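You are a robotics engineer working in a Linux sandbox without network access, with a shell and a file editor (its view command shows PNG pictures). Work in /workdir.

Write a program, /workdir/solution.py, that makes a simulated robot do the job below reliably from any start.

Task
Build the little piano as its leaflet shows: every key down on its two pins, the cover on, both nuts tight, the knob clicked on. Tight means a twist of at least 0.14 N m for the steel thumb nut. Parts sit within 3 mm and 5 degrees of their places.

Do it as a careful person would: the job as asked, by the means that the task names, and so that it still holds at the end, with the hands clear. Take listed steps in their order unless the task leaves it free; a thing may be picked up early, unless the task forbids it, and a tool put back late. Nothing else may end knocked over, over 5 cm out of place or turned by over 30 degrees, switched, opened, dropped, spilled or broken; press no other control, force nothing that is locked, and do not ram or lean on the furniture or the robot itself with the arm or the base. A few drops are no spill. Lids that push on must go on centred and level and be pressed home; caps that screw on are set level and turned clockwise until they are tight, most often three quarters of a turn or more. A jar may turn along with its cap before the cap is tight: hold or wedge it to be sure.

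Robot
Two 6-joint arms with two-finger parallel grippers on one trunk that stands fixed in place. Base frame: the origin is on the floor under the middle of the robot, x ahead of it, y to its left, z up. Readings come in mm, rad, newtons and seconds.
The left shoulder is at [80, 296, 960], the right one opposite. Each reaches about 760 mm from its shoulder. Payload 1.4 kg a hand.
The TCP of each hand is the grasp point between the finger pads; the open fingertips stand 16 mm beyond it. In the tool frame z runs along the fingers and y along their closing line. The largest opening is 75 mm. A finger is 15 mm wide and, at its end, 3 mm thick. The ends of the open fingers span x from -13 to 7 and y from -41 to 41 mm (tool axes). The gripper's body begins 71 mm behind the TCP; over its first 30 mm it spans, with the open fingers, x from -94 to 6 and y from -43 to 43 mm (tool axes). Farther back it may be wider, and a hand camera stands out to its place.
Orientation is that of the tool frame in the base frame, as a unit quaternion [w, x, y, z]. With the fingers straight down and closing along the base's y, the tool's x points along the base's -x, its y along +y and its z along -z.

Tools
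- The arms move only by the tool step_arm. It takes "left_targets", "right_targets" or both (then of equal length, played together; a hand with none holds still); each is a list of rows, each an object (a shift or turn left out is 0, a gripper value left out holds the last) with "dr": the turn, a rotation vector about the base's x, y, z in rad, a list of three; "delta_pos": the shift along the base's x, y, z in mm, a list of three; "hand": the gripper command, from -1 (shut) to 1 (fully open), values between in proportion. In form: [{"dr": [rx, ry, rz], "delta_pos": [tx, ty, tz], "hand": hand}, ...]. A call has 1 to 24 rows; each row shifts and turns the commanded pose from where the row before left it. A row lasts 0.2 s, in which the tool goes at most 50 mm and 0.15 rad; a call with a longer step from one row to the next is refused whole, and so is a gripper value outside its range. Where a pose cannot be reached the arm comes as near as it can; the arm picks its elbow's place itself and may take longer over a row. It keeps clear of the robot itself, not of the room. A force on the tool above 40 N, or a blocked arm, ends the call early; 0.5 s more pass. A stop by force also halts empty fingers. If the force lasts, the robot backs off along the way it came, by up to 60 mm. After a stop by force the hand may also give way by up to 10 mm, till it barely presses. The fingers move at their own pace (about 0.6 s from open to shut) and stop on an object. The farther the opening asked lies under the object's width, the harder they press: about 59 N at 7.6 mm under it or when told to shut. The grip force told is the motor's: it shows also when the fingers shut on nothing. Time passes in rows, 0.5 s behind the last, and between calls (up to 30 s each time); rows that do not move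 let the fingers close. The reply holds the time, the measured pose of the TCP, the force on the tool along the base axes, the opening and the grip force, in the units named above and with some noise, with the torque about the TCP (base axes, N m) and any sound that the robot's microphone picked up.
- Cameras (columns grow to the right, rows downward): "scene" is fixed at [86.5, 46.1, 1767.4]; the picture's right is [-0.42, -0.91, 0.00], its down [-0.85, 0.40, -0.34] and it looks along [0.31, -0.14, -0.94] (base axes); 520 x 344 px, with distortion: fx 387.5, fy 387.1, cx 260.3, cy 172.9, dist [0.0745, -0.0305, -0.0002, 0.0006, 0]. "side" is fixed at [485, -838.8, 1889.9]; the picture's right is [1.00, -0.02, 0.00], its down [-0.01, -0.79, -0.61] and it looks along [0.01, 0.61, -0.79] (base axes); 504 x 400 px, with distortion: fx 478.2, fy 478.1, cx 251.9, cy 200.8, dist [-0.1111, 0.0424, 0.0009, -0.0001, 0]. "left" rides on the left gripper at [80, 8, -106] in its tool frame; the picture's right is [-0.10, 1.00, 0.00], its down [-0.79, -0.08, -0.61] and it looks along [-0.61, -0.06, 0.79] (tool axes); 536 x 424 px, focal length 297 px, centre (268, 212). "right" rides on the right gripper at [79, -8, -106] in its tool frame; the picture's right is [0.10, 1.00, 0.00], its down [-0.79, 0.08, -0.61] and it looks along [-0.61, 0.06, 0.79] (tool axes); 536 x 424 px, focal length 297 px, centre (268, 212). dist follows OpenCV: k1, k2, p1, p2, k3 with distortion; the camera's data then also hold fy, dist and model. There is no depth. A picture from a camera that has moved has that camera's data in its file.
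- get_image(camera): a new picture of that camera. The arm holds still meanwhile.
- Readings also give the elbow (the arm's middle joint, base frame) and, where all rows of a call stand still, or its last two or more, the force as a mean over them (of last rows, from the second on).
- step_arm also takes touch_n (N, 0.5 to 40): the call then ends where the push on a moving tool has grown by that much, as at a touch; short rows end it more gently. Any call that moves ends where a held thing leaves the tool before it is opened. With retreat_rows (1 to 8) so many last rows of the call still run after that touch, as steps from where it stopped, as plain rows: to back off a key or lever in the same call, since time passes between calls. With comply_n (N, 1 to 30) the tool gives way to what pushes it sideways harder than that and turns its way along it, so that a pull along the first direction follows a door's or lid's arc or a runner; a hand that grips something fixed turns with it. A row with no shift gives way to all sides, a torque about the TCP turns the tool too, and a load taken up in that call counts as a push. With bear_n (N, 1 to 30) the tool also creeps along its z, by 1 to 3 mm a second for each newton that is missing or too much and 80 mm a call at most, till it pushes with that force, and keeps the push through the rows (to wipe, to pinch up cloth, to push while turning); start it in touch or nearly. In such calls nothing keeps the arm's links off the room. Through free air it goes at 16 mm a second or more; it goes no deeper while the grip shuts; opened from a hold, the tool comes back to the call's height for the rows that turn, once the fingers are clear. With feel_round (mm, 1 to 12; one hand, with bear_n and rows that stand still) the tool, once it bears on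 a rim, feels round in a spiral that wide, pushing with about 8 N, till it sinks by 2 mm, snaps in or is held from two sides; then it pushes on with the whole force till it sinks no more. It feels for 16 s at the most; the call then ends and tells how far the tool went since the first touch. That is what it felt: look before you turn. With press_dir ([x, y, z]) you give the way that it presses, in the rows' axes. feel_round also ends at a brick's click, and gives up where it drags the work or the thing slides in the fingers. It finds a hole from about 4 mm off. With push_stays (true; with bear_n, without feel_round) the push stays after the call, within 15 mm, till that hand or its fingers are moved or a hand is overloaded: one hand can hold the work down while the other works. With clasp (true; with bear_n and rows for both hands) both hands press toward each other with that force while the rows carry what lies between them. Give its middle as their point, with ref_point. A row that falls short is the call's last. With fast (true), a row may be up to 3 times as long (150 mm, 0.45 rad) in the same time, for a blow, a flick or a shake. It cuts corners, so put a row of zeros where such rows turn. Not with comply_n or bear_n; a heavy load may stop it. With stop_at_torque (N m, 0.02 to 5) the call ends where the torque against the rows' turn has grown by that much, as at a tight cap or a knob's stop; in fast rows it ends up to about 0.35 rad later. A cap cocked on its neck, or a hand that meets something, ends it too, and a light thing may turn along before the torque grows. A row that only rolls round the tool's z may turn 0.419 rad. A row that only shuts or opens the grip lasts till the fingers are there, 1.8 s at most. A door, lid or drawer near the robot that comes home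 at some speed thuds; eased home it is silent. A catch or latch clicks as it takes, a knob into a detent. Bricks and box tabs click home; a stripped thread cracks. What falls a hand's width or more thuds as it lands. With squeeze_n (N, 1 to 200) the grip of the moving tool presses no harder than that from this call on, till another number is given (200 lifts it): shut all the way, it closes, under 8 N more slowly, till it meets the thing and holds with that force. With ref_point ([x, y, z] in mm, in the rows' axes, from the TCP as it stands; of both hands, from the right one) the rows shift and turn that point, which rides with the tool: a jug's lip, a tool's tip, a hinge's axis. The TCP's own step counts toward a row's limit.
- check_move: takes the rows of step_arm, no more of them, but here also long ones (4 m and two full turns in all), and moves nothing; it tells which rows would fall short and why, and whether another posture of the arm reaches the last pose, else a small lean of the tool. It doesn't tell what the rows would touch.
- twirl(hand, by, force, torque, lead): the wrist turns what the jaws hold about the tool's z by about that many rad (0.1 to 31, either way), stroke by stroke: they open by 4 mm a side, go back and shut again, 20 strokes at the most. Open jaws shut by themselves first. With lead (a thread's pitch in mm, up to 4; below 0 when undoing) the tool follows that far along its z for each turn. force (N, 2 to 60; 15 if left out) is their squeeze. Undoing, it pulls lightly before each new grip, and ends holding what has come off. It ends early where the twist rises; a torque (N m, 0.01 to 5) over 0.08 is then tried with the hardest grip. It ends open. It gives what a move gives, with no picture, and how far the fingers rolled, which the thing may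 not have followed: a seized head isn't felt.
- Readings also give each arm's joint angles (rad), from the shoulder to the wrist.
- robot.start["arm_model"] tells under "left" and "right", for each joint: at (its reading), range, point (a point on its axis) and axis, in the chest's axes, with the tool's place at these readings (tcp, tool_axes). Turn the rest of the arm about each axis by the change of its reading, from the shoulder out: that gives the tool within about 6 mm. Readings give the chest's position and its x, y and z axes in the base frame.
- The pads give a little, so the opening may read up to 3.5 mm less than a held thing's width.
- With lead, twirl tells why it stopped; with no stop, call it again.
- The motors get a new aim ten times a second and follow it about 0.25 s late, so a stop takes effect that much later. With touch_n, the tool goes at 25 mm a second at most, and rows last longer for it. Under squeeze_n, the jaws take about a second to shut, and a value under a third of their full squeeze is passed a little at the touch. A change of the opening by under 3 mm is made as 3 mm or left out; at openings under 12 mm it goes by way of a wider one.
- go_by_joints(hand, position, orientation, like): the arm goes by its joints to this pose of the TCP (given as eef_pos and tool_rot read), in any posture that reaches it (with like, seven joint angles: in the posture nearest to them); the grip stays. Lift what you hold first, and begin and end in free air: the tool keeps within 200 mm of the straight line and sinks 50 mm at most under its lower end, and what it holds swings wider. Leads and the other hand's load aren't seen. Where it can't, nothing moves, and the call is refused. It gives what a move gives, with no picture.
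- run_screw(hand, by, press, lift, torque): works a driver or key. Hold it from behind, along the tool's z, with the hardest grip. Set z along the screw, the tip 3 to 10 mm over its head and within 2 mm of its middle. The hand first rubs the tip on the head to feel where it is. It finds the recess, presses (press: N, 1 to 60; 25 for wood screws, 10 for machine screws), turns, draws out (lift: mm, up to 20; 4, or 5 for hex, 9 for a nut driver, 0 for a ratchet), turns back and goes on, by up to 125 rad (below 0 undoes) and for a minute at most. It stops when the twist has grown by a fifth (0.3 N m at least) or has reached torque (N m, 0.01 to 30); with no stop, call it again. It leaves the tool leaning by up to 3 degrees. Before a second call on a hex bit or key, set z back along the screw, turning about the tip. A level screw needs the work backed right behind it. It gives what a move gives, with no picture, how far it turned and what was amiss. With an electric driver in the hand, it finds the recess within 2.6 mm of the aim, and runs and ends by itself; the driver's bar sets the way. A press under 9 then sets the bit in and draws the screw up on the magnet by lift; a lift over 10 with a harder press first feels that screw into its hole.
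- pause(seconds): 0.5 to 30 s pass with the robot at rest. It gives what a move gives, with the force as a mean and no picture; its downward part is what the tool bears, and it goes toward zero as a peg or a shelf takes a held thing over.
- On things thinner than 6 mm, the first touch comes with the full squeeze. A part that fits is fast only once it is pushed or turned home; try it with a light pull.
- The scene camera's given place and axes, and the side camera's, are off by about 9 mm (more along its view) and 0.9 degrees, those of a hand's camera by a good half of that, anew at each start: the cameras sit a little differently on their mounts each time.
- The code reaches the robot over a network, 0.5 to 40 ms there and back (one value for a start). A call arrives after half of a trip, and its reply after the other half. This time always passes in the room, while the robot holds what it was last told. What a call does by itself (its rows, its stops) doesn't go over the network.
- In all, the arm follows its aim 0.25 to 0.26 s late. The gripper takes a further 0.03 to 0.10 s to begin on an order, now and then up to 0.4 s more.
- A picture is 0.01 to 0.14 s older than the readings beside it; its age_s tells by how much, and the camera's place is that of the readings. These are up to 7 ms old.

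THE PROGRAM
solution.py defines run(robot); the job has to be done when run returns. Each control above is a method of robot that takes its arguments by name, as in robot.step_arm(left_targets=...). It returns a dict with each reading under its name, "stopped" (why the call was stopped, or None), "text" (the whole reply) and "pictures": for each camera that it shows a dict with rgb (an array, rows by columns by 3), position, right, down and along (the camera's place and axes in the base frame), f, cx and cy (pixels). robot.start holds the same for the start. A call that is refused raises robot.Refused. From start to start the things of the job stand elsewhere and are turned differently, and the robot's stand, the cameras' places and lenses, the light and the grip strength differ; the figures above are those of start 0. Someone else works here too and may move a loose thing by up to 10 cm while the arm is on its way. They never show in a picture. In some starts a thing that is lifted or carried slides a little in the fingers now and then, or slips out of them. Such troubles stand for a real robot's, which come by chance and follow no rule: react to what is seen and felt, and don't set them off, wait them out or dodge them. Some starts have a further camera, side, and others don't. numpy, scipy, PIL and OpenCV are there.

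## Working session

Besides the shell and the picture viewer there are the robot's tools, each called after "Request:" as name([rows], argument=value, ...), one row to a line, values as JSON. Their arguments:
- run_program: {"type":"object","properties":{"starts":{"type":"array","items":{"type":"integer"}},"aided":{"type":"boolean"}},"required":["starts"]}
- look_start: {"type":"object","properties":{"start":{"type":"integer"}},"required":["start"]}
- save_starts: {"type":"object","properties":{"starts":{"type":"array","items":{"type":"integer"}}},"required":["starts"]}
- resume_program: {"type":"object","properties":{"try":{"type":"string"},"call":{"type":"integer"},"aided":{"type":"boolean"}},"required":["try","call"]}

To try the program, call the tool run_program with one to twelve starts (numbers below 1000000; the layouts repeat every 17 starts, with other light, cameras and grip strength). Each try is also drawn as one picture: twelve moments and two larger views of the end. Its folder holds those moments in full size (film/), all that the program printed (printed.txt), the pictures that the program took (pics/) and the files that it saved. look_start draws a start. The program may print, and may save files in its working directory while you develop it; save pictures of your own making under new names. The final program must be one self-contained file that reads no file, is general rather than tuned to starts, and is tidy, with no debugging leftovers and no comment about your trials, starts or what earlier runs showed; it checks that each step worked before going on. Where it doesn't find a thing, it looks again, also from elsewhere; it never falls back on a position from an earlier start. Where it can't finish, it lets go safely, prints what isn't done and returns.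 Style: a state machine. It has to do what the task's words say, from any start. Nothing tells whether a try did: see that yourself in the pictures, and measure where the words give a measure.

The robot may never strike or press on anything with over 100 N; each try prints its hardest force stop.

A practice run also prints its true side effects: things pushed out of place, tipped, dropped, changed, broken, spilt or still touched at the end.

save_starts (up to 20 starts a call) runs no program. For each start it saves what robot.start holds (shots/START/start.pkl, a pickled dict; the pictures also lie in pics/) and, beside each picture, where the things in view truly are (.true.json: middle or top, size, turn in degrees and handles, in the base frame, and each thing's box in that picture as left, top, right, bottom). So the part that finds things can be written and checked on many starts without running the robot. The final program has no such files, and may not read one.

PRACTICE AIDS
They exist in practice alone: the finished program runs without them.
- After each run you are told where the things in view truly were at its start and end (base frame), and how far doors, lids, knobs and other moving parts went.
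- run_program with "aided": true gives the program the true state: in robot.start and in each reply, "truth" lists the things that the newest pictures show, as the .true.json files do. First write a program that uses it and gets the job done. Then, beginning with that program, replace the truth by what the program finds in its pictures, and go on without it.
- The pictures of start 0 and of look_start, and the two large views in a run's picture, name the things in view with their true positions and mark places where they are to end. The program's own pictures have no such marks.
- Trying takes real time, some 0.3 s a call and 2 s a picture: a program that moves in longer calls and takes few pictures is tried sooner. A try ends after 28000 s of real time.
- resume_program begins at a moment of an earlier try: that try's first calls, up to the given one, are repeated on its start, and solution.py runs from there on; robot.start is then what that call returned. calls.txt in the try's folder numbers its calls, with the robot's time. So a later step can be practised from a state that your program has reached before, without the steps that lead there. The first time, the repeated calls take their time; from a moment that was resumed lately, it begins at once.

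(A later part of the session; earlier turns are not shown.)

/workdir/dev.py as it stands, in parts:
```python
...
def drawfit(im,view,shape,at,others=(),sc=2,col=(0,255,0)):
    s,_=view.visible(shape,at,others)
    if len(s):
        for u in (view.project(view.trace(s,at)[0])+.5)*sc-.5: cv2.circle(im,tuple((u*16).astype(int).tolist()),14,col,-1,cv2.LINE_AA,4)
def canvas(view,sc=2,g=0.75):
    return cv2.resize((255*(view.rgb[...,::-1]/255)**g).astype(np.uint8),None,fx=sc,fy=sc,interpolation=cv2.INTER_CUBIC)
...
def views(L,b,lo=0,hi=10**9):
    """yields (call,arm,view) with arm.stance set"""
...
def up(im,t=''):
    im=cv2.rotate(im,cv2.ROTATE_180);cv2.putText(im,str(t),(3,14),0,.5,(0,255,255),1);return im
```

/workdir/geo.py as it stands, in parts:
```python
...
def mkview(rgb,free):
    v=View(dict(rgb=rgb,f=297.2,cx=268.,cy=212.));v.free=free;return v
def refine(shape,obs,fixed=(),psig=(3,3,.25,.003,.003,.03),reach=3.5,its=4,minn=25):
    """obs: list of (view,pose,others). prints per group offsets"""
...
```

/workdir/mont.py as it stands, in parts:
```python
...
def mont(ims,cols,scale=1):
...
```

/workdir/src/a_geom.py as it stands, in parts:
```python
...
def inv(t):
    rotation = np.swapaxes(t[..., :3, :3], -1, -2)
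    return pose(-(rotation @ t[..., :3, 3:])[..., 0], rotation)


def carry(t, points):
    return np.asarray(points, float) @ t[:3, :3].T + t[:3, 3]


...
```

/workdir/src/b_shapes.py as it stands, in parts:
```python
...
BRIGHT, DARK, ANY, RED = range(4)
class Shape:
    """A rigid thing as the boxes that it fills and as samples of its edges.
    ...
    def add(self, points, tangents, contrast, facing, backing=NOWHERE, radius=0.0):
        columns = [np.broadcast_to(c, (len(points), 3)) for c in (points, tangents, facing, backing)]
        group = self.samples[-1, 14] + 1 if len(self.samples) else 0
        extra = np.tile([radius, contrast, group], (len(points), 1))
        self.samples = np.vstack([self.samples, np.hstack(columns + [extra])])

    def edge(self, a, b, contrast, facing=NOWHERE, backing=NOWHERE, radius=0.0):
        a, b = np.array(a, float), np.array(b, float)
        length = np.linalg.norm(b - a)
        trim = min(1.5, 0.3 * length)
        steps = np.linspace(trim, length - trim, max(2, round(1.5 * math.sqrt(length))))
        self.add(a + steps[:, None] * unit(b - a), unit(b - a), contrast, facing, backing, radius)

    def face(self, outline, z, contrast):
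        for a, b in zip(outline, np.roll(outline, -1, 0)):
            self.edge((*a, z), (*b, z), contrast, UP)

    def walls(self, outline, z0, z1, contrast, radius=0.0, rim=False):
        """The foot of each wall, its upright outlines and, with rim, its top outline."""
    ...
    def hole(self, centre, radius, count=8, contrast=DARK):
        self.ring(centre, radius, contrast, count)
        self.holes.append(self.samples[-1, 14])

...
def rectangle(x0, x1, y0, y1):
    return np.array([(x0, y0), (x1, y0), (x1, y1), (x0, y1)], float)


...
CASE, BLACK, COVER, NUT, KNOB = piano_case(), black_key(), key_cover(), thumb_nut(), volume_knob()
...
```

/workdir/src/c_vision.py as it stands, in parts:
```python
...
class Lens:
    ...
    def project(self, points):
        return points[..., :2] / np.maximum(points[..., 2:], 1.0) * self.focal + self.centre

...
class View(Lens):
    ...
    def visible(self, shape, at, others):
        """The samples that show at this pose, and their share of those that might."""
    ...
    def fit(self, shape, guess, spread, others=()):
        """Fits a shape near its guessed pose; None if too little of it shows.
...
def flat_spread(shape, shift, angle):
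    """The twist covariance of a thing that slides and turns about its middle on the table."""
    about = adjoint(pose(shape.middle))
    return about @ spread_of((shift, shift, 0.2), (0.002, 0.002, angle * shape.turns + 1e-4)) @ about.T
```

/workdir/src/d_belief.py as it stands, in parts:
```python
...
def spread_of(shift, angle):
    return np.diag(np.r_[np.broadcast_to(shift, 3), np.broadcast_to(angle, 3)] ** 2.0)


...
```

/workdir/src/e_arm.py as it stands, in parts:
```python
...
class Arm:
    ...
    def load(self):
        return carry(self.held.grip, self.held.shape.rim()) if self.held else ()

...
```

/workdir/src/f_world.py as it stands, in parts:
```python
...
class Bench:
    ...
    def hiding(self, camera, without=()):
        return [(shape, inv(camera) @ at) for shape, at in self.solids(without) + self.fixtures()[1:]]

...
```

```bash
cd /workdir && cat exp/h.py exp/x2.py exp/rec.py exp/survey.py build.sh dev.py geo.py off.py pm.py nt.sh t2.py
```

```text
def near(b,x,y): return min(b.parts,key=lambda t:np.linalg.norm(t.middle[:2]-(x,y)))
def low(a): return carry(a.tool,finger_outlines(a.width)[0][2:4])[:,2].min()-TABLE
def refit(b,a,view,sp=((.4,1.5,1),(.02,.01,.01))):
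    t=a.held;g=inv(a.model.mount())@t.grip
    f=view.fit(t.shape,g,spread_of(*sp))
    d=pose_twist(inv(g)@f.pose);t.grip=a.model.mount()@f.pose;say('  refit',f.support,f.seen,d[:3],d[3:]/DEG)
def look(b,a):
    v=b.photograph(a)
    if a.held: refit(b,a,v)
    before=inv(b.case.pose)@a.tool;_,seen=b.look(a,v);say('  look',b.case in seen,(inv(b.case.pose)@a.tool-before)[:3,3]);return v
def rel(b,t,seat):
    d=pose_twist(inv(b.case.pose@seat)@t.pose);return np.r_[d[:3],d[3:]/DEG]
def nudge(a,goal,gain=1,rest=1):
    want=a.line_to(goal,1000)[-1];return a.play([a.aim+gain*(want-a.stance.q)],rest=rest)
def gripof(x,y,yaw,pitch,h=3.5):
    R=tool_turn(yaw*DEG,pitch*DEG);tips=FINGER[2:4]*(1,0,1)@R.T
    return pose((x,y,h)-np.array([0,0,tips[:,2].min()])-(R@(1,0,9))*(1,1,0),R)
def glide(a,goal,step=2.,**kw):
    lag=a.aim-a.stance.q
    return a.play([q+lag for q in a.line_to(goal,step)],rest=1,**kw)
def pick(b,a,t,G,w,opening=16):
    b.travel(a,shifted(t.pose@G,45*UP),w+opening);b.look(a)
    a.move(shifted(t.pose@G,16*UP),5,rest=2);b.look(a)
    glide(a,shifted(t.pose@G,5*UP),3);glide(a,t.pose@G,2)
    say('off',(inv(t.pose)@a.tool-G)[:3,3],low(a));a.set_width(0);say('shut',a.width,(inv(t.pose)@a.tool-G)[:3,3])
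    g=inv(t.pose)@a.tool;g[:3,3]+=G[:3,1]*(G[:3,1]@(G-g)[:3,3]);t.grip=inv(g);t.holder=a;a.held=t
    a.rise(25,6,rest=2);look(b,a)
def insert(b,a,key,seat,top=PIN_TOP-BOARD,off=(0,0),search=True,deep=7):
    seat0=seat;seat=shifted(seat,(*off,0))
    goal=lambda h,dx=0,dy=0: b.case.pose@shifted(seat,(dx,dy,h))@inv(key.grip)
    room=a.model.angles_for(goal(top+20))[1];say('room',room)
    if room<0: return
    if rel(b,key,seat)[2]>top+25 or np.abs(rel(b,key,seat)[:2]).max()>10: b.fly(a,goal(top+22));look(b,a);say(rel(b,key,seat))
    glide(a,goal(top+9),3);look(b,a);say(rel(b,key,seat))
    for h in (6.5,4,2,0,-2): glide(a,goal(top+h),2);say(h,rel(b,key,seat),a.force)
    def step(dx,dy,dz,g=.5):
        r=rel(b,key,seat);a.play([a.kinematics.inverse(shifted(a.kinematics.forward(a.aim),b.case.pose[:3,:3]@(g*(dx-r[0]),g*(dy-r[1]),dz)))],rest=1)
        say(rel(b,key,seat0)[:3],a.force,'lag',(a.kinematics.forward(a.aim)-a.kinematics.forward(a.stance.q))[:3,3])
    for k in range(40 if search else 5):
        lag=(a.kinematics.forward(a.aim)-a.kinematics.forward(a.stance.q))[2,3]
        z=rel(b,key,seat)[2]
        if z<top-deep: break
        rad=0 if z<top-3 else .45*math.sqrt(k)
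        step(rad*math.cos(1.1*k),rad*math.sin(1.1*k),-1.5 if lag>(-7 if z>top-3 else -14) else 0,.6 if z>top-3 else 0)
    look(b,a);say('end',rel(b,key,seat0));return rel(b,key,seat)[2]<top-4
def release(b,a,key,seat,w,h=35):
    a.set_width(w+7);key.holder=a.held=None;key.carrier=b.case;key.seat=seat
    glide(a,shifted(a.tool,h*UP),5);a.set_width(75);v,_=b.look(a);g=inv(a.camera)@key.pose
    f=v.fit(key.shape,g,spread_of((.7,.7,3),(.03,.005,.01)),b.hiding(a.camera,[key]));d=pose_twist(inv(g)@f.pose);say('seated',f.support,f.seen,d[:3],d[3:]/DEG)
def lagof(a): return (a.kinematics.forward(a.aim)-a.kinematics.forward(a.stance.q))[:3,3]
def sink(a,goal,dz,gain=.5):
    t=a.tool;aim=a.kinematics.forward(a.aim)
    aim=pose(aim[:3,3]+gain*(goal-t)[:3,3]*(1,1,0)-dz*UP,rot_exp(.4*gain*rot_log(goal[:3,:3]@t[:3,:3].T))@aim[:3,:3])
    return a.play([a.kinematics.inverse(aim)],rest=1)
def descend(a,goal,verbose=None,press=6,steer_to=-99):
    for k in range(40):
        h=(a.tool-goal)[2,3];err=np.linalg.norm((a.tool-goal)[:2,3])
        if h<.7: return True
        if lagof(a)[2]<-press: return False
        dz=min(4,max(1.3,(h-steer_to if steer_to>0 else h)/4))
        if 0<h-steer_to<4 and err>.6 and k<25: dz=.4
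        sink(a,goal,dz,.5 if h>steer_to-.5 else 0)
        if verbose: verbose()
def insert(b,a,key,seat,top=PIN_TOP-BOARD,offs=((0,0),(0,0),(.8,0),(-.8,0)),deep=8):
    goal=lambda h,o=(0,0): b.case.pose@shifted(seat,(*o,h))@inv(key.grip)
    room=a.model.angles_for(goal(top+20))[1];say('room',room)
    if room<0: return
    b.fly(a,goal(top+30));look(b,a)
    for o in offs:
        a.move(goal(top+14,o),5,rest=2);look(b,a);tr=[]
        ok=descend(a,goal(top-deep,o),lambda: tr.append(rel(b,key,seat)[:3].round(1)),7,deep)
        say('try',o,ok,' '.join(f'{x},{y},{z}' for x,y,z in tr),a.force)
        if ok: look(b,a);say('end',rel(b,key,seat));return True
        a.move(goal(top+22,o),5)
def tru(tag):
    o=REC.log[-1][2]
    for t in o.get('truth') or []:
        if 'white' not in t['name'] or t['centre'][2]>750: say('   T',tag,t['name'],t['centre'],t.get('yaw'),t.get('size'))
def main(robot):
    b=restore('/workdir/runs/011_start1/ck88.pkl');b.shots=None;L,R=b.arms
    key=near(b,357,-5);seat=pose((WHITE_X[7],100,BOARD));pick(b,R,key,gripof(0,-40,90,10,5),20)
    if not insert(b,R,key,seat,offs=((-2,0),(0,-2),(-1.5,0),(0,-1.5),(-1,0),(0,0))): return
    release(b,R,key,seat,20);tru('')
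    key=near(b,460,230);seat=pose((BLACK_X[0],100,BOARD));say('=== black',yaw_of(key.pose)/DEG)
    key=near(b,346,217);say(yaw_of(key.pose)/DEG)
    b.parts.append(Thing(b.belief,COVER,flat_pose(577,-303,740,-53*DEG)@pose(-COVER.middle),(4,4,.03)));cover=b.parts[-1]
    # drag the case by its back wall
    G=gripof(40,125.35,180,5,27);a=R;say('room',a.model.angles_for(b.case.pose@G)[1])
    if a.model.angles_for(b.case.pose@G)[1]<.03: G=gripof(96.6,95,90,12,27);w=22.8
    else: w=5.3
    b.travel(a,shifted(b.case.pose@G,45*UP),w+9);b.look(a);glide(a,shifted(b.case.pose@G,16*UP),3);b.look(a);glide(a,shifted(b.case.pose@G,5*UP));glide(a,b.case.pose@G)
    a.set_width(0);say('shut',a.width,a.force);b.look(a);g=inv(b.case.pose)@a.tool
    for k in range(4):
        glide(a,shifted(a.tool,(-20,-5,0)),4);say('drag',a.force,a.torque,(a.tool@inv(g))[:3,3],yaw_of(a.tool@inv(g))/DEG,tilt_of(a.tool@inv(g))/DEG)
    b.case.lay(a.tool@inv(g),3,2*DEG);a.set_width(w+9);glide(a,shifted(a.tool,35*UP),5);b.look(a);say('case',b.case.pose[:3,3],yaw_of(b.case.pose)/DEG);tru('')
    checkpoint(b)
    a=R;G=gripof(-20,-1,0,0,5);say('room',a.model.angles_for(cover.pose@G)[1]);pick(b,a,cover,G,50,20);checkpoint(b)
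    seat=pose((0,104,TOWER-11));insert(b,a,cover,seat,top=STUD_TOP-TOWER,deep=12);release(b,a,cover,seat,50);tru('');checkpoint(b)


import pickle,time,traceback,sys,os,io
np.set_printoptions(suppress=True,linewidth=200,precision=2)
class Rec:
    def __init__(s,robot):
        s.r=robot;s.start=robot.start;s.Refused=robot.Refused;s.log=[('start',{},robot.start)];s.notes=[];s.t0=time.time();s.off=type(robot).__name__=='Off'
    def __getattr__(s,name):
        def call(**kw):
            try: o=getattr(s.r,name)(**kw)
            except s.Refused as e: s.log.append((name,kw,str(e)));raise
            s.log.append((name,kw,o))
            if o.get('stopped') and 'touch_n' not in kw: say('  stopped:',name,o['stopped'])
            return o
        return call
    def save(s):
        if not s.off: pickle.dump(s.log,open('log.pkl','wb'));open('notes.txt','w').write('\n'.join(s.notes))
REC=None
def say(*a,loud=False):
    f=io.StringIO();print(f'[{len(REC.log)-1} {time.time()-REC.t0:.0f}s]',*[round(float(x),2) if isinstance(x,(float,np.floating)) else x for x in a],file=f,end='');REC.notes.append(f.getvalue())
    if loud or REC.off: print(f.getvalue())
class _P(pickle.Pickler):
    def persistent_id(s,o):
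        if isinstance(o,Rec): return 'robot'
        if isinstance(o,(Shape,type)):
            for k,v in globals().items():
                if v is o and (isinstance(o,Shape) or o.__module__==Rec.__module__): return k
class _U(pickle.Unpickler):
    def persistent_load(s,k): return REC if k=='robot' else globals()[k]
def checkpoint(b):
    if not REC.off: _P(open(f'ck{len(REC.log)-1}.pkl','wb')).dump(b)
    say('checkpoint')
def restore(f): return _U(open(f,'rb')).load()
def run(robot):
    global REC
    REC=Rec(robot)
    try: main(REC)
    except Exception as e:
        if REC.off: raise
        print(traceback.format_exc()[-900:])
    finally: REC.save()
def prepare(robot):
    b=Bench(robot);case=b.find_case();first=b.case
    say('case',case[:2,3],yaw_of(case)/DEG,'leaflet',b.leaflet[:2,3],yaw_of(b.leaflet)/DEG)
    for a in b.arms:
        ok=b.calibrate(a);say('calibrated',ok,a.side,b.belief.mean[a.model.offset]/DEG)
        b.scene_error=first.pose@inv(case)
    b.shots=None;ok=b.survey(b.case.middle)
    say('survey',ok,[s.name for s in b.missing()],len(b.parts),loud=True)
    for t in b.things: say(t.shape.name,t.middle[:2],yaw_of(t.pose)/DEG,t.sightings,t.misses)
    return b
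def main(robot):
    b=prepare(robot);checkpoint(b)
#!/bin/bash
# build.sh [exp/main.py]: dev build with recorder; no argument: the final program
cd /workdir
if [ -z "$1" ]; then cat src/*.py > solution.py; else cat src/*.py exp/rec.py "$@" > solution.py; fi
python -m pyflakes solution.py 2>/dev/null | grep -v redefinition; python -c "import ast;ast.parse(open('/workdir/solution.py').read())"
import glob,pickle,sys,time,json
import numpy as np
np.set_printoptions(suppress=True,linewidth=200,precision=2)
from mont import mont
for _f in sorted(glob.glob('/workdir/src/*.py')): exec(compile(open(_f).read(),_f,'exec'))
def drawfit(im,view,shape,at,others=(),sc=2,col=(0,255,0)):
    s,_=view.visible(shape,at,others)
    if len(s):
        for u in (view.project(view.trace(s,at)[0])+.5)*sc-.5: cv2.circle(im,tuple((u*16).astype(int).tolist()),14,col,-1,cv2.LINE_AA,4)
def canvas(view,sc=2,g=0.75):
    return cv2.resize((255*(view.rgb[...,::-1]/255)**g).astype(np.uint8),None,fx=sc,fy=sc,interpolation=cv2.INTER_CUBIC)
def label(im,view,p,t,sc=2):
    u=view.project(p)*sc;return (im.shape[1]-int(u[0]),im.shape[0]-int(u[1])),t
def truth(s):
    th={}
    for f in glob.glob(f'/workdir/shots/{s%17}/pics/*.true.json'):
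        for t in json.load(open(f))['things']: th[(t['name'],tuple(t['centre']))]=t
    return list(th.values())
def truepose(t,shape):
    return flat_pose(*t['centre'][:2],740,t['yaw']*DEG)@pose(-shape.middle)
exec(open('/workdir/exp/rec.py').read())
def load(d,ck=None):
    import re
    L=pickle.load(open(d+'/log.pkl','rb'))
    ck=ck or max(glob.glob(d+'/ck*.pkl'),key=lambda f:int(re.findall(r'ck(\d+)',f)[0]))
    return L,restore(ck)
def views(L,b,lo=0,hi=10**9):
    """yields (call,arm,view) with arm.stance set"""
    for a in b.arms: a.read(L[0][2])
    for i,(n,kw,o) in enumerate(L):
        if isinstance(o,str): continue
        if 'left_eef_pos' in o:
            for a in b.arms: a.read(o)
        if n=='get_image' and kw['camera'] in('left','right') and lo<=i<=hi:
            a=b.arms[kw['camera']=='right'];v=View(o['pictures'][a.side]);v.mask_gripper(a.model.mount(),a.width);yield i,a,v
def up(im,t=''):
    im=cv2.rotate(im,cv2.ROTATE_180);cv2.putText(im,str(t),(3,14),0,.5,(0,255,255),1);return im
from dev import *
def mkview(rgb,free):
    v=View(dict(rgb=rgb,f=297.2,cx=268.,cy=212.));v.free=free;return v
def refine(shape,obs,fixed=(),psig=(3,3,.25,.003,.003,.03),reach=3.5,its=4,minn=25):
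    """obs: list of (view,pose,others). prints per group offsets"""
    S0=shape.samples.copy();G=int(S0[-1,14])+1;obs=[list(o) for o in obs];tot=np.zeros((G,4));P0=[o[1] for o in obs]
    cen=np.array([S0[S0[:,14]==g,:3].mean(0) for g in range(G)]);ring=np.array([np.linalg.norm(S0[S0[:,14]==g,3:6].mean(0))<.5 for g in range(G)])
    def radial(s): g=s[:,14].astype(int);return np.where(ring[g][:,None],np.cross(s[:,3:6],UP),0)
    for it in range(its):
        A=np.zeros((4*G,4*G));b=np.zeros(4*G);keep=[];cnt=np.zeros(G);stg=np.zeros(G);tn=np.zeros(G);rs=np.zeros(G)
        for o,p0 in zip(obs,P0):
            v,at,oth=o;s,_=v.visible(shape,at,oth)
            if len(s)<8: keep.append(None);continue
            uv,n,mo,sc=v.linearise(s,at);gap,st=v.nearest_edges(uv,n,s[:,13].astype(int),reach if it<its-2 else 2.0);R=np.einsum('ni,nik->nk',n,mo);g=s[:,14].astype(int)
            w=st/(1+(gap/(1.5 if it<its-2 else .6))**2)/.3**2;J=np.zeros((len(s),G,4));k=np.arange(len(s));J[k,g,:3]=R[:,:3]
            J[k,g,3]=np.where(ring[g],(R[:,:3]*radial(s)).sum(1),-sc*(s[:,12]>1.5));J=J.reshape(len(s),-1)
            Pi=np.diag(1/np.square(psig));Hi=np.linalg.inv(R.T@(w[:,None]*R)+Pi);X=J.T@(w[:,None]*R);e=R.T@(w*gap)-Pi@pose_twist(inv(p0)@at)
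            A+=J.T@(w[:,None]*J)-X@Hi@X.T;b+=J.T@(w*gap)-X@Hi@e;keep.append((Hi,X,e));np.add.at(cnt,g,st);np.add.at(tn,g,1);np.add.at(rs,g,st*np.minimum(np.abs(gap/sc),1))
        pr=np.full((G,4),1/1.0**2)
        for g,ks in fixed: pr[g,ks]=1e8
        x=np.linalg.solve(A+np.diag(pr.ravel()),b-pr.ravel()*tot.ravel());tot+=x.reshape(G,4)
        for o,k in zip(obs,keep):
            if k: o[1]=o[1]@twist_pose(k[0]@(k[2]-k[1].T@x))
        g=S0[:,14].astype(int);shape.samples=S0.copy();shape.samples[:,:3]+=tot[g,:3]+radial(S0)*tot[g,3:];shape.samples[:,12]+=tot[g,3]*(S0[:,12]>1.5)
    sd=np.sqrt(np.diag(np.linalg.inv(A+np.diag(pr.ravel())))).reshape(G,4)
    print(shape.name,len(obs))
    for g in range(G):
        if cnt[g]<minn: continue
        s=S0[S0[:,14]==g][0];d='ring' if ring[g] else 'xyz'[np.abs(s[3:6]).argmax()]
        r=np.linalg.norm((s[:3]-cen[g])[:2]) if ring[g] else s[12]
        print(f' {g:2d} {d:4s} n{int(cnt[g]):4d} s{cnt[g]/tn[g]:.2f} e{rs[g]/cnt[g]:.2f}',' '.join(f'{c}={a+t:.2f}({t:+.2f})' if e<.35 and e>1e-3 else f'{c}~{a:.0f}' for c,a,t,e in zip('xyzr',[*cen[g],r],tot[g],sd[g])))
    return obs
if __name__=='__main__':
    O=pickle.load(open('views4.pkl','rb'));obs=[]
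    for r,V,T in O: obs+=[(mkview(a,b),inv(C)@T,()) for a,b,C,s in V[::2] if s>.6]
    G=int(CASE.samples[-1,14])+1
    refine(CASE,obs,[(g,[0,1,2]) for g in range(G-13,G-5)]+[(g,[0,2]) for g in range(G-5,G)],psig=(3,3,3,.03,.03,.03),minn=60)
# replays a recorded try offline: python off.py runs/xxx  (uses current solution.py)
import pickle,sys,numpy as np
class Off:
    offline=1
    class Refused(Exception): pass
    class End(BaseException): pass
    def __init__(s,d): s.L=pickle.load(open(d+'/log.pkl','rb'));s.start=s.L[0][2];s.i=0
    def __getattr__(s,name):
        def call(**kw):
            s.i+=1
            if s.i>=len(s.L) or s.L[s.i][0]!=name: raise s.End(f'diverged at {s.i} {name}')
            o=s.L[s.i][2]
            if isinstance(o,str): raise s.Refused(o)
            return o
        return call
if __name__=='__main__':
    G={'__name__':'solution'};exec(compile(open(sys.argv[2] if len(sys.argv)>2 else 'solution.py').read(),'solution.py','exec'),G);G['run'](Off(sys.argv[1]))
# pm.py run cols scale i j k ... : montage of the n-th pictures of a run (upright); optional crop via env CROP=x0,y0,x1,y1
from dev import *
L=pickle.load(open(glob.glob('runs/'+sys.argv[1]+'*')[0]+'/log.pkl','rb'));P={i:list(o['pictures'].values())[0]['rgb'] for i,(n,k,o) in enumerate(L) if n=='get_image'}
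K=list(P);ims=[];sc=float(sys.argv[3]);c=[int(x) for x in os.environ.get('CROP','0,0,536,424').split(',')]
for a in sys.argv[4:]:
    i=K[int(a)] if int(a)<0 else int(a);im=cv2.rotate((255*(P[i][...,::-1]/255)**.75).astype(np.uint8),cv2.ROTATE_180)[c[1]:c[3],c[0]:c[2]];im=cv2.resize(im,None,fx=sc,fy=sc,interpolation=cv2.INTER_CUBIC);cv2.putText(im,str(i),(3,14),0,.5,(0,255,255),1);ims.append(im)
cv2.imwrite('v/a.png',mont(ims,int(sys.argv[2])))
cat runs/$1*/notes.txt | sed 's/ [0-9]*s\]/]/; s/  */ /g; s/\[ /[/g; s/ \]/]/g' | cut -c1-${2:-120}; echo
from dev import *
ims=[]
for s in (0,1,5):
    L,b=load(f'runs/014_start{s}');T=truth(s);tc=[t for t in T if 'case' in t['name']][0];E=b.case.pose@inv(truepose(tc,CASE))
    print(s,[(t.shape.name[:7],t.middle[:2].round(),t.sightings,t.misses) for t in b.parts if t.shape is BLACK or not t.sightings])
    for t in T:
        if 'black piano' not in t['name']: continue
        P=E@truepose(t,BLACK);m=carry(P,BLACK.middle)
        if min(np.linalg.norm(x.middle-m)+99*(x.sightings==0) for x in b.parts if x.shape is BLACK)<10: continue
        print('missing',m.round());n=0
        for i,a,v in views(L,b):
            C=a.camera
            if v.visible(BLACK,inv(C)@P,())[1]>.7 and np.linalg.norm(m-C[:3,3])<400:
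                f=v.fit(BLACK,inv(C)@P,flat_spread(BLACK,4,.03)+spread_of(1,.005));po,sc=v.propose(BLACK,C,table_spots(m[:2],50,3))
                print('  ',i,np.linalg.norm(m-C[:3,3]).round(),np.array([f.support,f.holes,f.seen]),sc[:1]);n+=1
                if n<4: im=canvas(v,3);u=(v.project(carry(f.pose,BLACK.middle))*3).astype(int);drawfit(im,v,BLACK,f.pose,(),3);ims.append(up(cv2.getRectSubPix(im,(360,300),(float(u[0]),float(u[1]))),f'{s} {i}'))
cv2.imwrite('v/a.png',mont(ims[:8],4))
```

View /workdir/v/a.png

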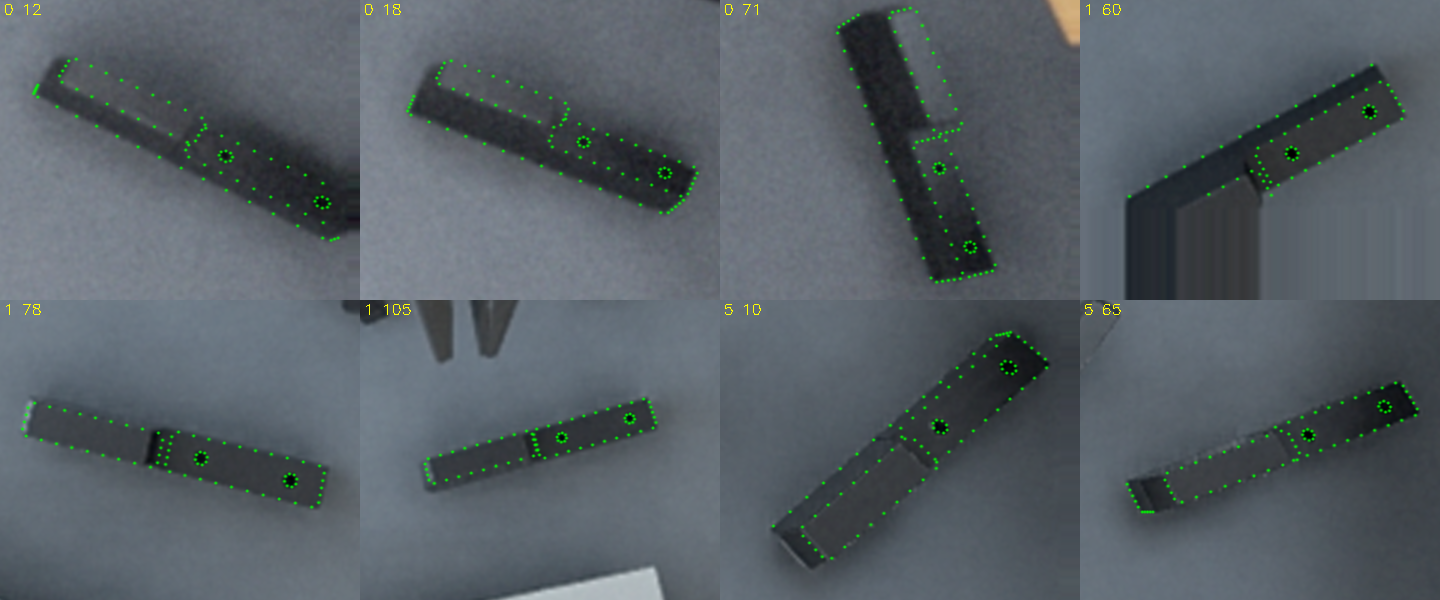

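```bash
cd /workdir && cat > t3.py <<'EOF'
from geo import *
obs={k:[] for k in ('black key','cover','nut','knob')}
for s in (0,1,5,16):
    L,b=load(f'runs/014_start{s}')
    for i,a,v in views(L,b):
        C=a.camera
        for t in b.parts:
            if t.shape.name not in obs: continue
            oth=b.hiding(C,[t])
            if v.visible(t.shape,inv(C)@t.pose,oth)[1]>.8 and np.linalg.norm(t.middle-C[:3,3])<330:
                f=v.fit(t.shape,inv(C)@t.pose,flat_spread(t.shape,2,.02)+spread_of(.5,.003),oth)
                if f and f.support>.45: obs[t.shape.name].append((v.rgb.astype(np.uint8),v.free,f.pose,f.support,(s,i)))
for k in obs: print(k,len(obs[k]),np.array([o[3] for o in obs[k]]))
pickle.dump(obs,open('obs14.pkl','wb'))
ims=[]
O=sorted(obs['black key'],key=lambda o:np.linalg.norm(o[2][:3,3]))
for o in O[:12]:
    v=mkview(o[0],o[1]);im=canvas(v,3,.55);u=(v.project(carry(o[2],BLACK.middle))*3).astype(int);ims.append(up(cv2.getRectSubPix(im,(360,300),(float(u[0]),float(u[1]))),o[4]))
cv2.imwrite('v/a.png',mont(ims,4))
EOF
python t3.py
```

```text
black key 99 [0.62 0.74 0.69 0.74 0.72 0.8  0.74 0.54 0.78 0.67 0.67 0.69 0.75 0.73 0.62 0.67 0.79 0.78 0.77 0.76 0.62 0.83 0.82 0.72 0.74 0.75 0.87 0.77 0.8  0.69 0.75 0.79 0.65 0.63 0.82 0.69 0.76 0.86 0.66
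 0.67 0.7  0.8  0.85 0.88 0.76 0.63 0.78 0.69 0.67 0.72 0.81 0.62 0.74 0.72 0.75 0.86 0.85 0.73 0.74 0.65 0.74 0.87 0.86 0.87 0.73 0.8  0.73 0.74 0.76 0.72 0.69 0.67 0.88 0.71 0.64 0.86 0.73 0.8
 0.82 0.75 0.68 0.82 0.84 0.76 0.77 0.84 0.82 0.92 0.85 0.83 0.9  0.71 0.84 0.75 0.81 0.84 0.92 0.76 0.82]
cover 12 [0.7  0.75 0.7  0.67 0.71 0.69 0.7  0.69 0.75 0.78 0.72 0.76]
nut 47 [0.78 0.79 0.82 0.85 0.67 0.72 0.66 0.7  0.78 0.79 0.9  0.84 0.84 0.91 0.79 0.83 0.92 0.91 0.87 0.92 0.9  0.93 0.83 0.8  0.82 0.79 0.77 0.74 0.82 0.74 0.87 0.87 0.88 0.84 0.77 0.78 0.74 0.77 0.79
 0.82 0.72 0.88 0.96 0.99 0.9  0.99 0.94]
knob 25 [0.83 0.91 0.74 0.9  0.91 0.91 0.91 0.98 0.95 0.88 0.84 0.92 0.92 0.95 0.95 0.92 0.9  0.93 0.95 0.89 0.94 0.97 0.97 0.96 0.87]
```

View /workdir/v/a.png

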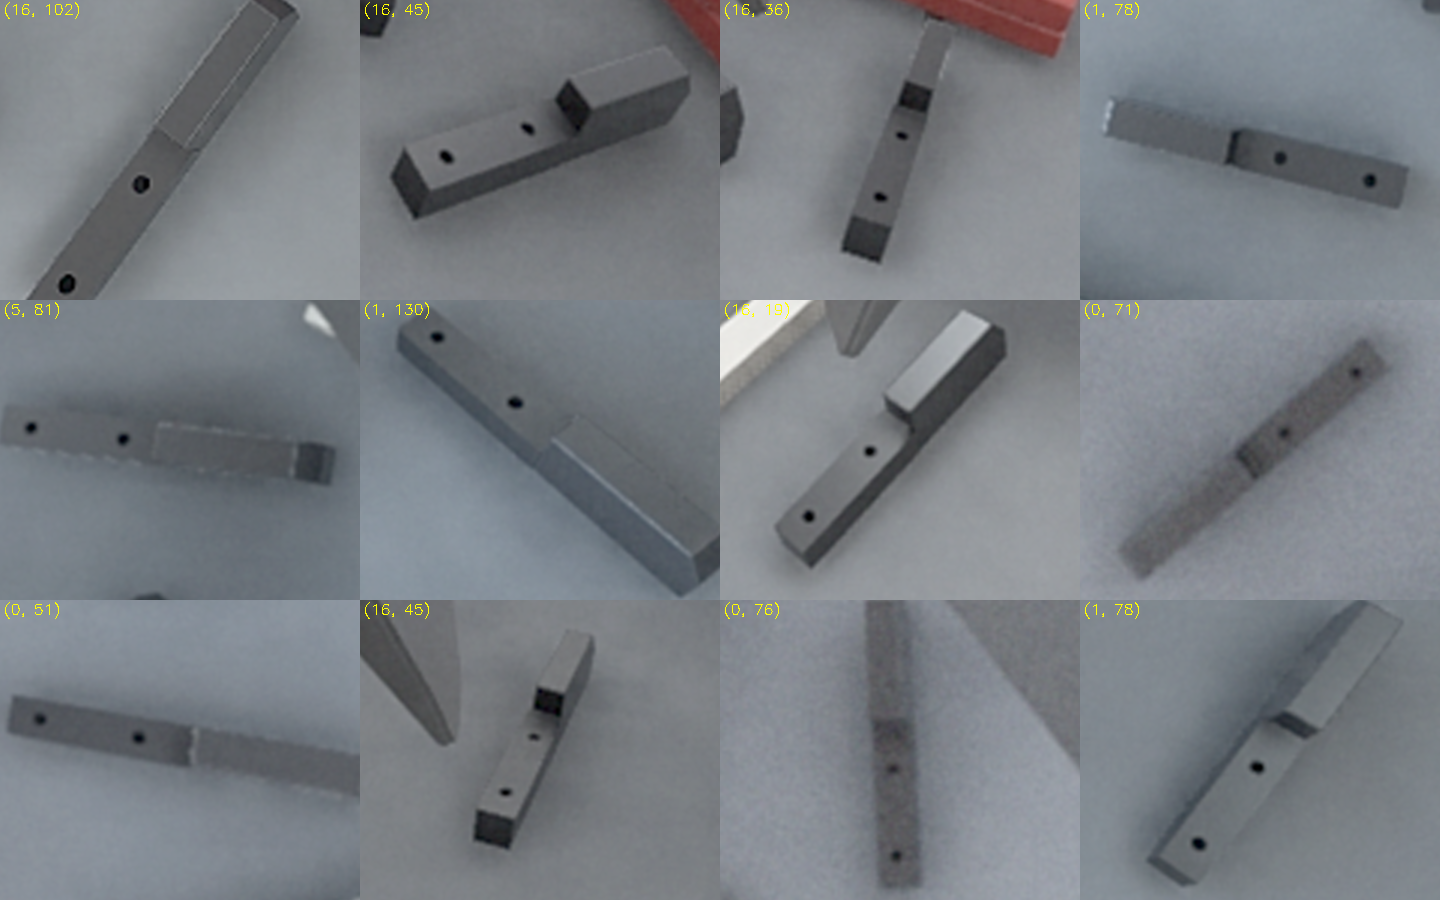

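```bash
cd /workdir && cat > t4.py <<'EOF'
from geo import *
obs=pickle.load(open('obs14.pkl','rb'))
def bk():
    shape = Shape("black key", [(-5.1, -63, 0, 5.1, 20, 12), (-4.3, -59, 0, 4.3, -23, 20.3)])
    shape.walls(rectangle(-5.1, 5.1, -63, 20), 0, 12, DARK)
    shape.face(rectangle(-5.1, 5.1, -21.5, 20), 12, ANY)
    shape.face(rectangle(-4.3, 4.3, -59, -22.5), 20.3, ANY)
    for y in (-12, 12): shape.hole((0, y, 12), 1.6)
    for sx in (-1,1):
        shape.edge((sx*5.1,-63,12),(sx*4.3,-59,20.3),ANY);shape.edge((sx*5.1,-21.5,12),(sx*4.3,-22.5,20.3),ANY)
    return shape
S=bk();O=[(mkview(o[0],o[1]),o[2],()) for o in obs['black key'] if np.linalg.norm(o[2][:3,3])<280][:70]
refine(S,O,[(20,[0,1]),(21,[0,1])],psig=(3,3,1,.005,.005,.03),minn=10)
for k,S,fx in (('cover',COVER,[(8,[1]),(9,[1])]),('nut',NUT,[(0,[0,1])]),('knob',KNOB,[(0,[0,1])])):
    O=[(mkview(o[0],o[1]),o[2],()) for o in obs[k]];refine(S,O,fx,psig=(3,3,1,.005,.005,.03 if S.turns else 1e-4),minn=10)
ims=[]
for k,n,sc in (('nut',8,6),('knob',4,6)):
  for o in sorted(obs[k],key=lambda o:np.linalg.norm(o[2][:3,3]))[:n]:
    v=mkview(o[0],o[1]);im=canvas(v,sc,.7);u=(v.project(carry(o[2],[0,0,8]))*sc).astype(int);ims.append(up(cv2.getRectSubPix(im,(360,300),(float(u[0]),float(u[1]))),o[4]))
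cv2.imwrite('v/a.png',mont(ims,4))
ims=[]
for o in sorted(obs['cover'],key=lambda o:np.linalg.norm(o[2][:3,3]))[:4]:
    v=mkview(o[0],o[1]);im=canvas(v,2,.7);u=(v.project(carry(o[2],[0,0,8]))*2).astype(int);drawfit(im,v,COVER,o[2]);ims.append(up(cv2.getRectSubPix(im,(720,500),(float(u[0]),float(u[1]))),o[4]))
cv2.imwrite('v/b.png',mont(ims,2))
EOF
python t4.py; python - <<'EOF'
import json,glob
seen=set()
for f in glob.glob('/workdir/shots/1/pics/*.true.json'):
    for t in json.load(open(f))['things']:
        if t['name'] not in seen: seen.add(t['name']);print({k:v for k,v in t.items() if k not in('box',)})
EOF
```

```text
black key 22
  0 x    n  16 s0.82 e0.18 x~0 y=-62.72(+0.28) z~0 r~0
  2 z    n  18 s0.91 e0.08 x=4.79(-0.31) y~-63 z~6 r~0
  3 y    n  58 s0.83 e0.18 x=5.06(-0.04) y~-22 z~0 r~0
  5 z    n  33 s0.96 e0.08 x=5.10(-0.00) y=20.10(+0.10) z~6 r~0
  6 x    n  47 s0.95 e0.09 x~0 y=19.94(-0.06) z=0.33(+0.33) r~0
  7 z    n  14 s0.95 e0.11 x=-5.23(-0.13) y=19.88(-0.12) z~6 r~0
  9 y    n 117 s0.93 e0.11 x=-5.09(+0.01) y~-22 z~0 r~0
 10 z    n  36 s0.94 e0.12 x=-4.97(+0.13) y=-62.85(+0.15) z~6 r~0
 12 x    n  63 s0.69 e0.60 x~0 y=-23.33(-1.83) z=12.88(+0.88) r~0
 13 y    n 149 s0.68 e0.19 x=5.35(+0.25) y~-1 z=11.99(-0.01) r~0
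 14 x    n  97 s0.89 e0.25 x~0 y=20.21(+0.21) z=12.07(+0.07) r~0
 15 y    n 184 s0.84 e0.28 x=-5.39(-0.29) y~-1 z=11.96(-0.04) r~0
 16 x    n  76 s0.87 e0.27 x~-0 y=-58.40(+0.60) z=20.57(+0.27) r~0
 17 y    n 145 s0.73 e0.26 x=4.19(-0.11) y~-41 z=20.22(-0.08) r~0
 18 x    n  74 s0.84 e0.26 x~0 y=-23.95(-1.45) z=20.86(+0.56) r~0
 19 y    n 150 s0.76 e0.25 x=-4.37(-0.07) y~-41 z=20.49(+0.19) r~0
 20 ring n 167 s0.95 e0.14 x~-0 y~-12 z=12.16(+0.16) r=1.50(-0.10)
 21 ring n 168 s0.96 e0.16 x~-0 y~12 z=12.22(+0.22) r=1.52(-0.08)
 22 z    n  75 s0.85 e0.24 x=-4.54(+0.16) y~-61 z~16 r~0
 23 z    n  65 s0.77 e0.46 x=-4.70(+0.00) y=-23.58(-1.58) z~16 r~0
 24 z    n  72 s0.82 e0.23 x=4.96(+0.26) y~-61 z~16 r~0
 25 z    n  63 s0.85 e0.27 x=4.42(-0.28) y=-24.32(-2.32) z~16 r~0
cover 12
  0 x    n 204 s0.98 e0.11 x~-0 y=-18.73(+0.77) z=14.30(+0.30) r~0
  1 y    n  35 s0.98 e0.13 x~75 y~-17 z=14.12(+0.12) r~0
  2 x    n 206 s0.98 e0.10 x~0 y=-13.23(+1.27) z=14.08(+0.08) r~0
  3 y    n  35 s0.98 e0.07 x~-75 y~-17 z=14.18(+0.18) r~0
  4 x    n 165 s0.65 e0.14 x~-0 y=-25.07(+0.93) z=13.76(-0.24) r~0
  5 y    n  44 s0.36 e0.17 x~107 y~-1 z=14.09(+0.09) r~0
  6 x    n 177 s0.70 e0.14 x~0 y=25.07(+1.07) z=13.88(-0.12) r~0
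  7 y    n  72 s0.56 e0.13 x~-107 y~-1 z=13.63(-0.37) r~0
  8 ring n 139 s0.97 e0.19 x~-96 y~-0 z=13.89(-0.11) r=3.27(-0.03)
  9 ring n 137 s0.95 e0.10 x~96 y~-0 z=13.94(-0.06) r=3.33(+0.03)
nut 47
  0 ring n 746 s0.99 e0.17 x~-0 y~-0 z~15 r=2.80(-0.40)
  1 ring n 470 s0.95 e0.14 x=0.06(+0.06) y=0.03(+0.03) z~14 r=10.18(-0.12)
  2 ring n  14 s0.56 e0.50 x=0.17(+0.17) y=-0.09(-0.09) z~0 r~10
  3 z    n  46 s0.90 e0.41 x=0.26(+0.26) y=-0.16(-0.16) z~8 r=10.32(-0.18)
  4 z    n  32 s0.98 e0.23 x=0.36(+0.36) y=-0.09(-0.09) z~8 r=10.09(-0.41)
knob 25
  0 ring n 588 s0.98 e0.15 x~-0 y~-0 z~17 r=10.67(+0.27)
  1 ring n  48 s0.86 e0.10 x=-0.09(-0.09) y=-0.02(-0.02) z~0 r=10.97(-0.03)
  2 z    n  20 s0.99 e0.13 x=-0.07(-0.07) y=0.07(+0.07) z~5 r=11.00(-0.00)
  3 z    n  39 s0.95 e0.22 x=-0.13(-0.13) y=-0.01(-0.01) z~5 r=11.25(+0.25)
{'name': 'red piano case', 'centre': [508.0, -53.0, 766.0], 'size': [230.0, 134.0, 53.0], 'yaw': -89.0, 'tilt': 0, 'foot_top_z': [740.0, 793.0]}
{'name': 'white piano key', 'centre': [400.0, -234.0, 746.0], 'size': [20.0, 120.0, 12.0], 'yaw': 98.0, 'tilt': 0, 'foot_top_z': [740.0, 752.0]}
{'name': 'black piano key', 'centre': [552.0, 212.0, 750.0], 'size': [10.0, 83.0, 21.0], 'yaw': -170.0, 'tilt': 0, 'foot_top_z': [740.0, 761.0]}
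{'name': 'grey key cover', 'centre': [575.0, -310.0, 747.0], 'size': [214.0, 50.0, 14.0], 'yaw': -54.0, 'tilt': 0, 'foot_top_z': [740.0, 753.0]}
{'name': 'steel thumb nut', 'centre': [273.0, 79.0, 747.0], 'size': [21.0, 21.0, 15.0], 'yaw': -95.0, 'tilt': 0, 'foot_top_z': [740.0, 755.0]}
```

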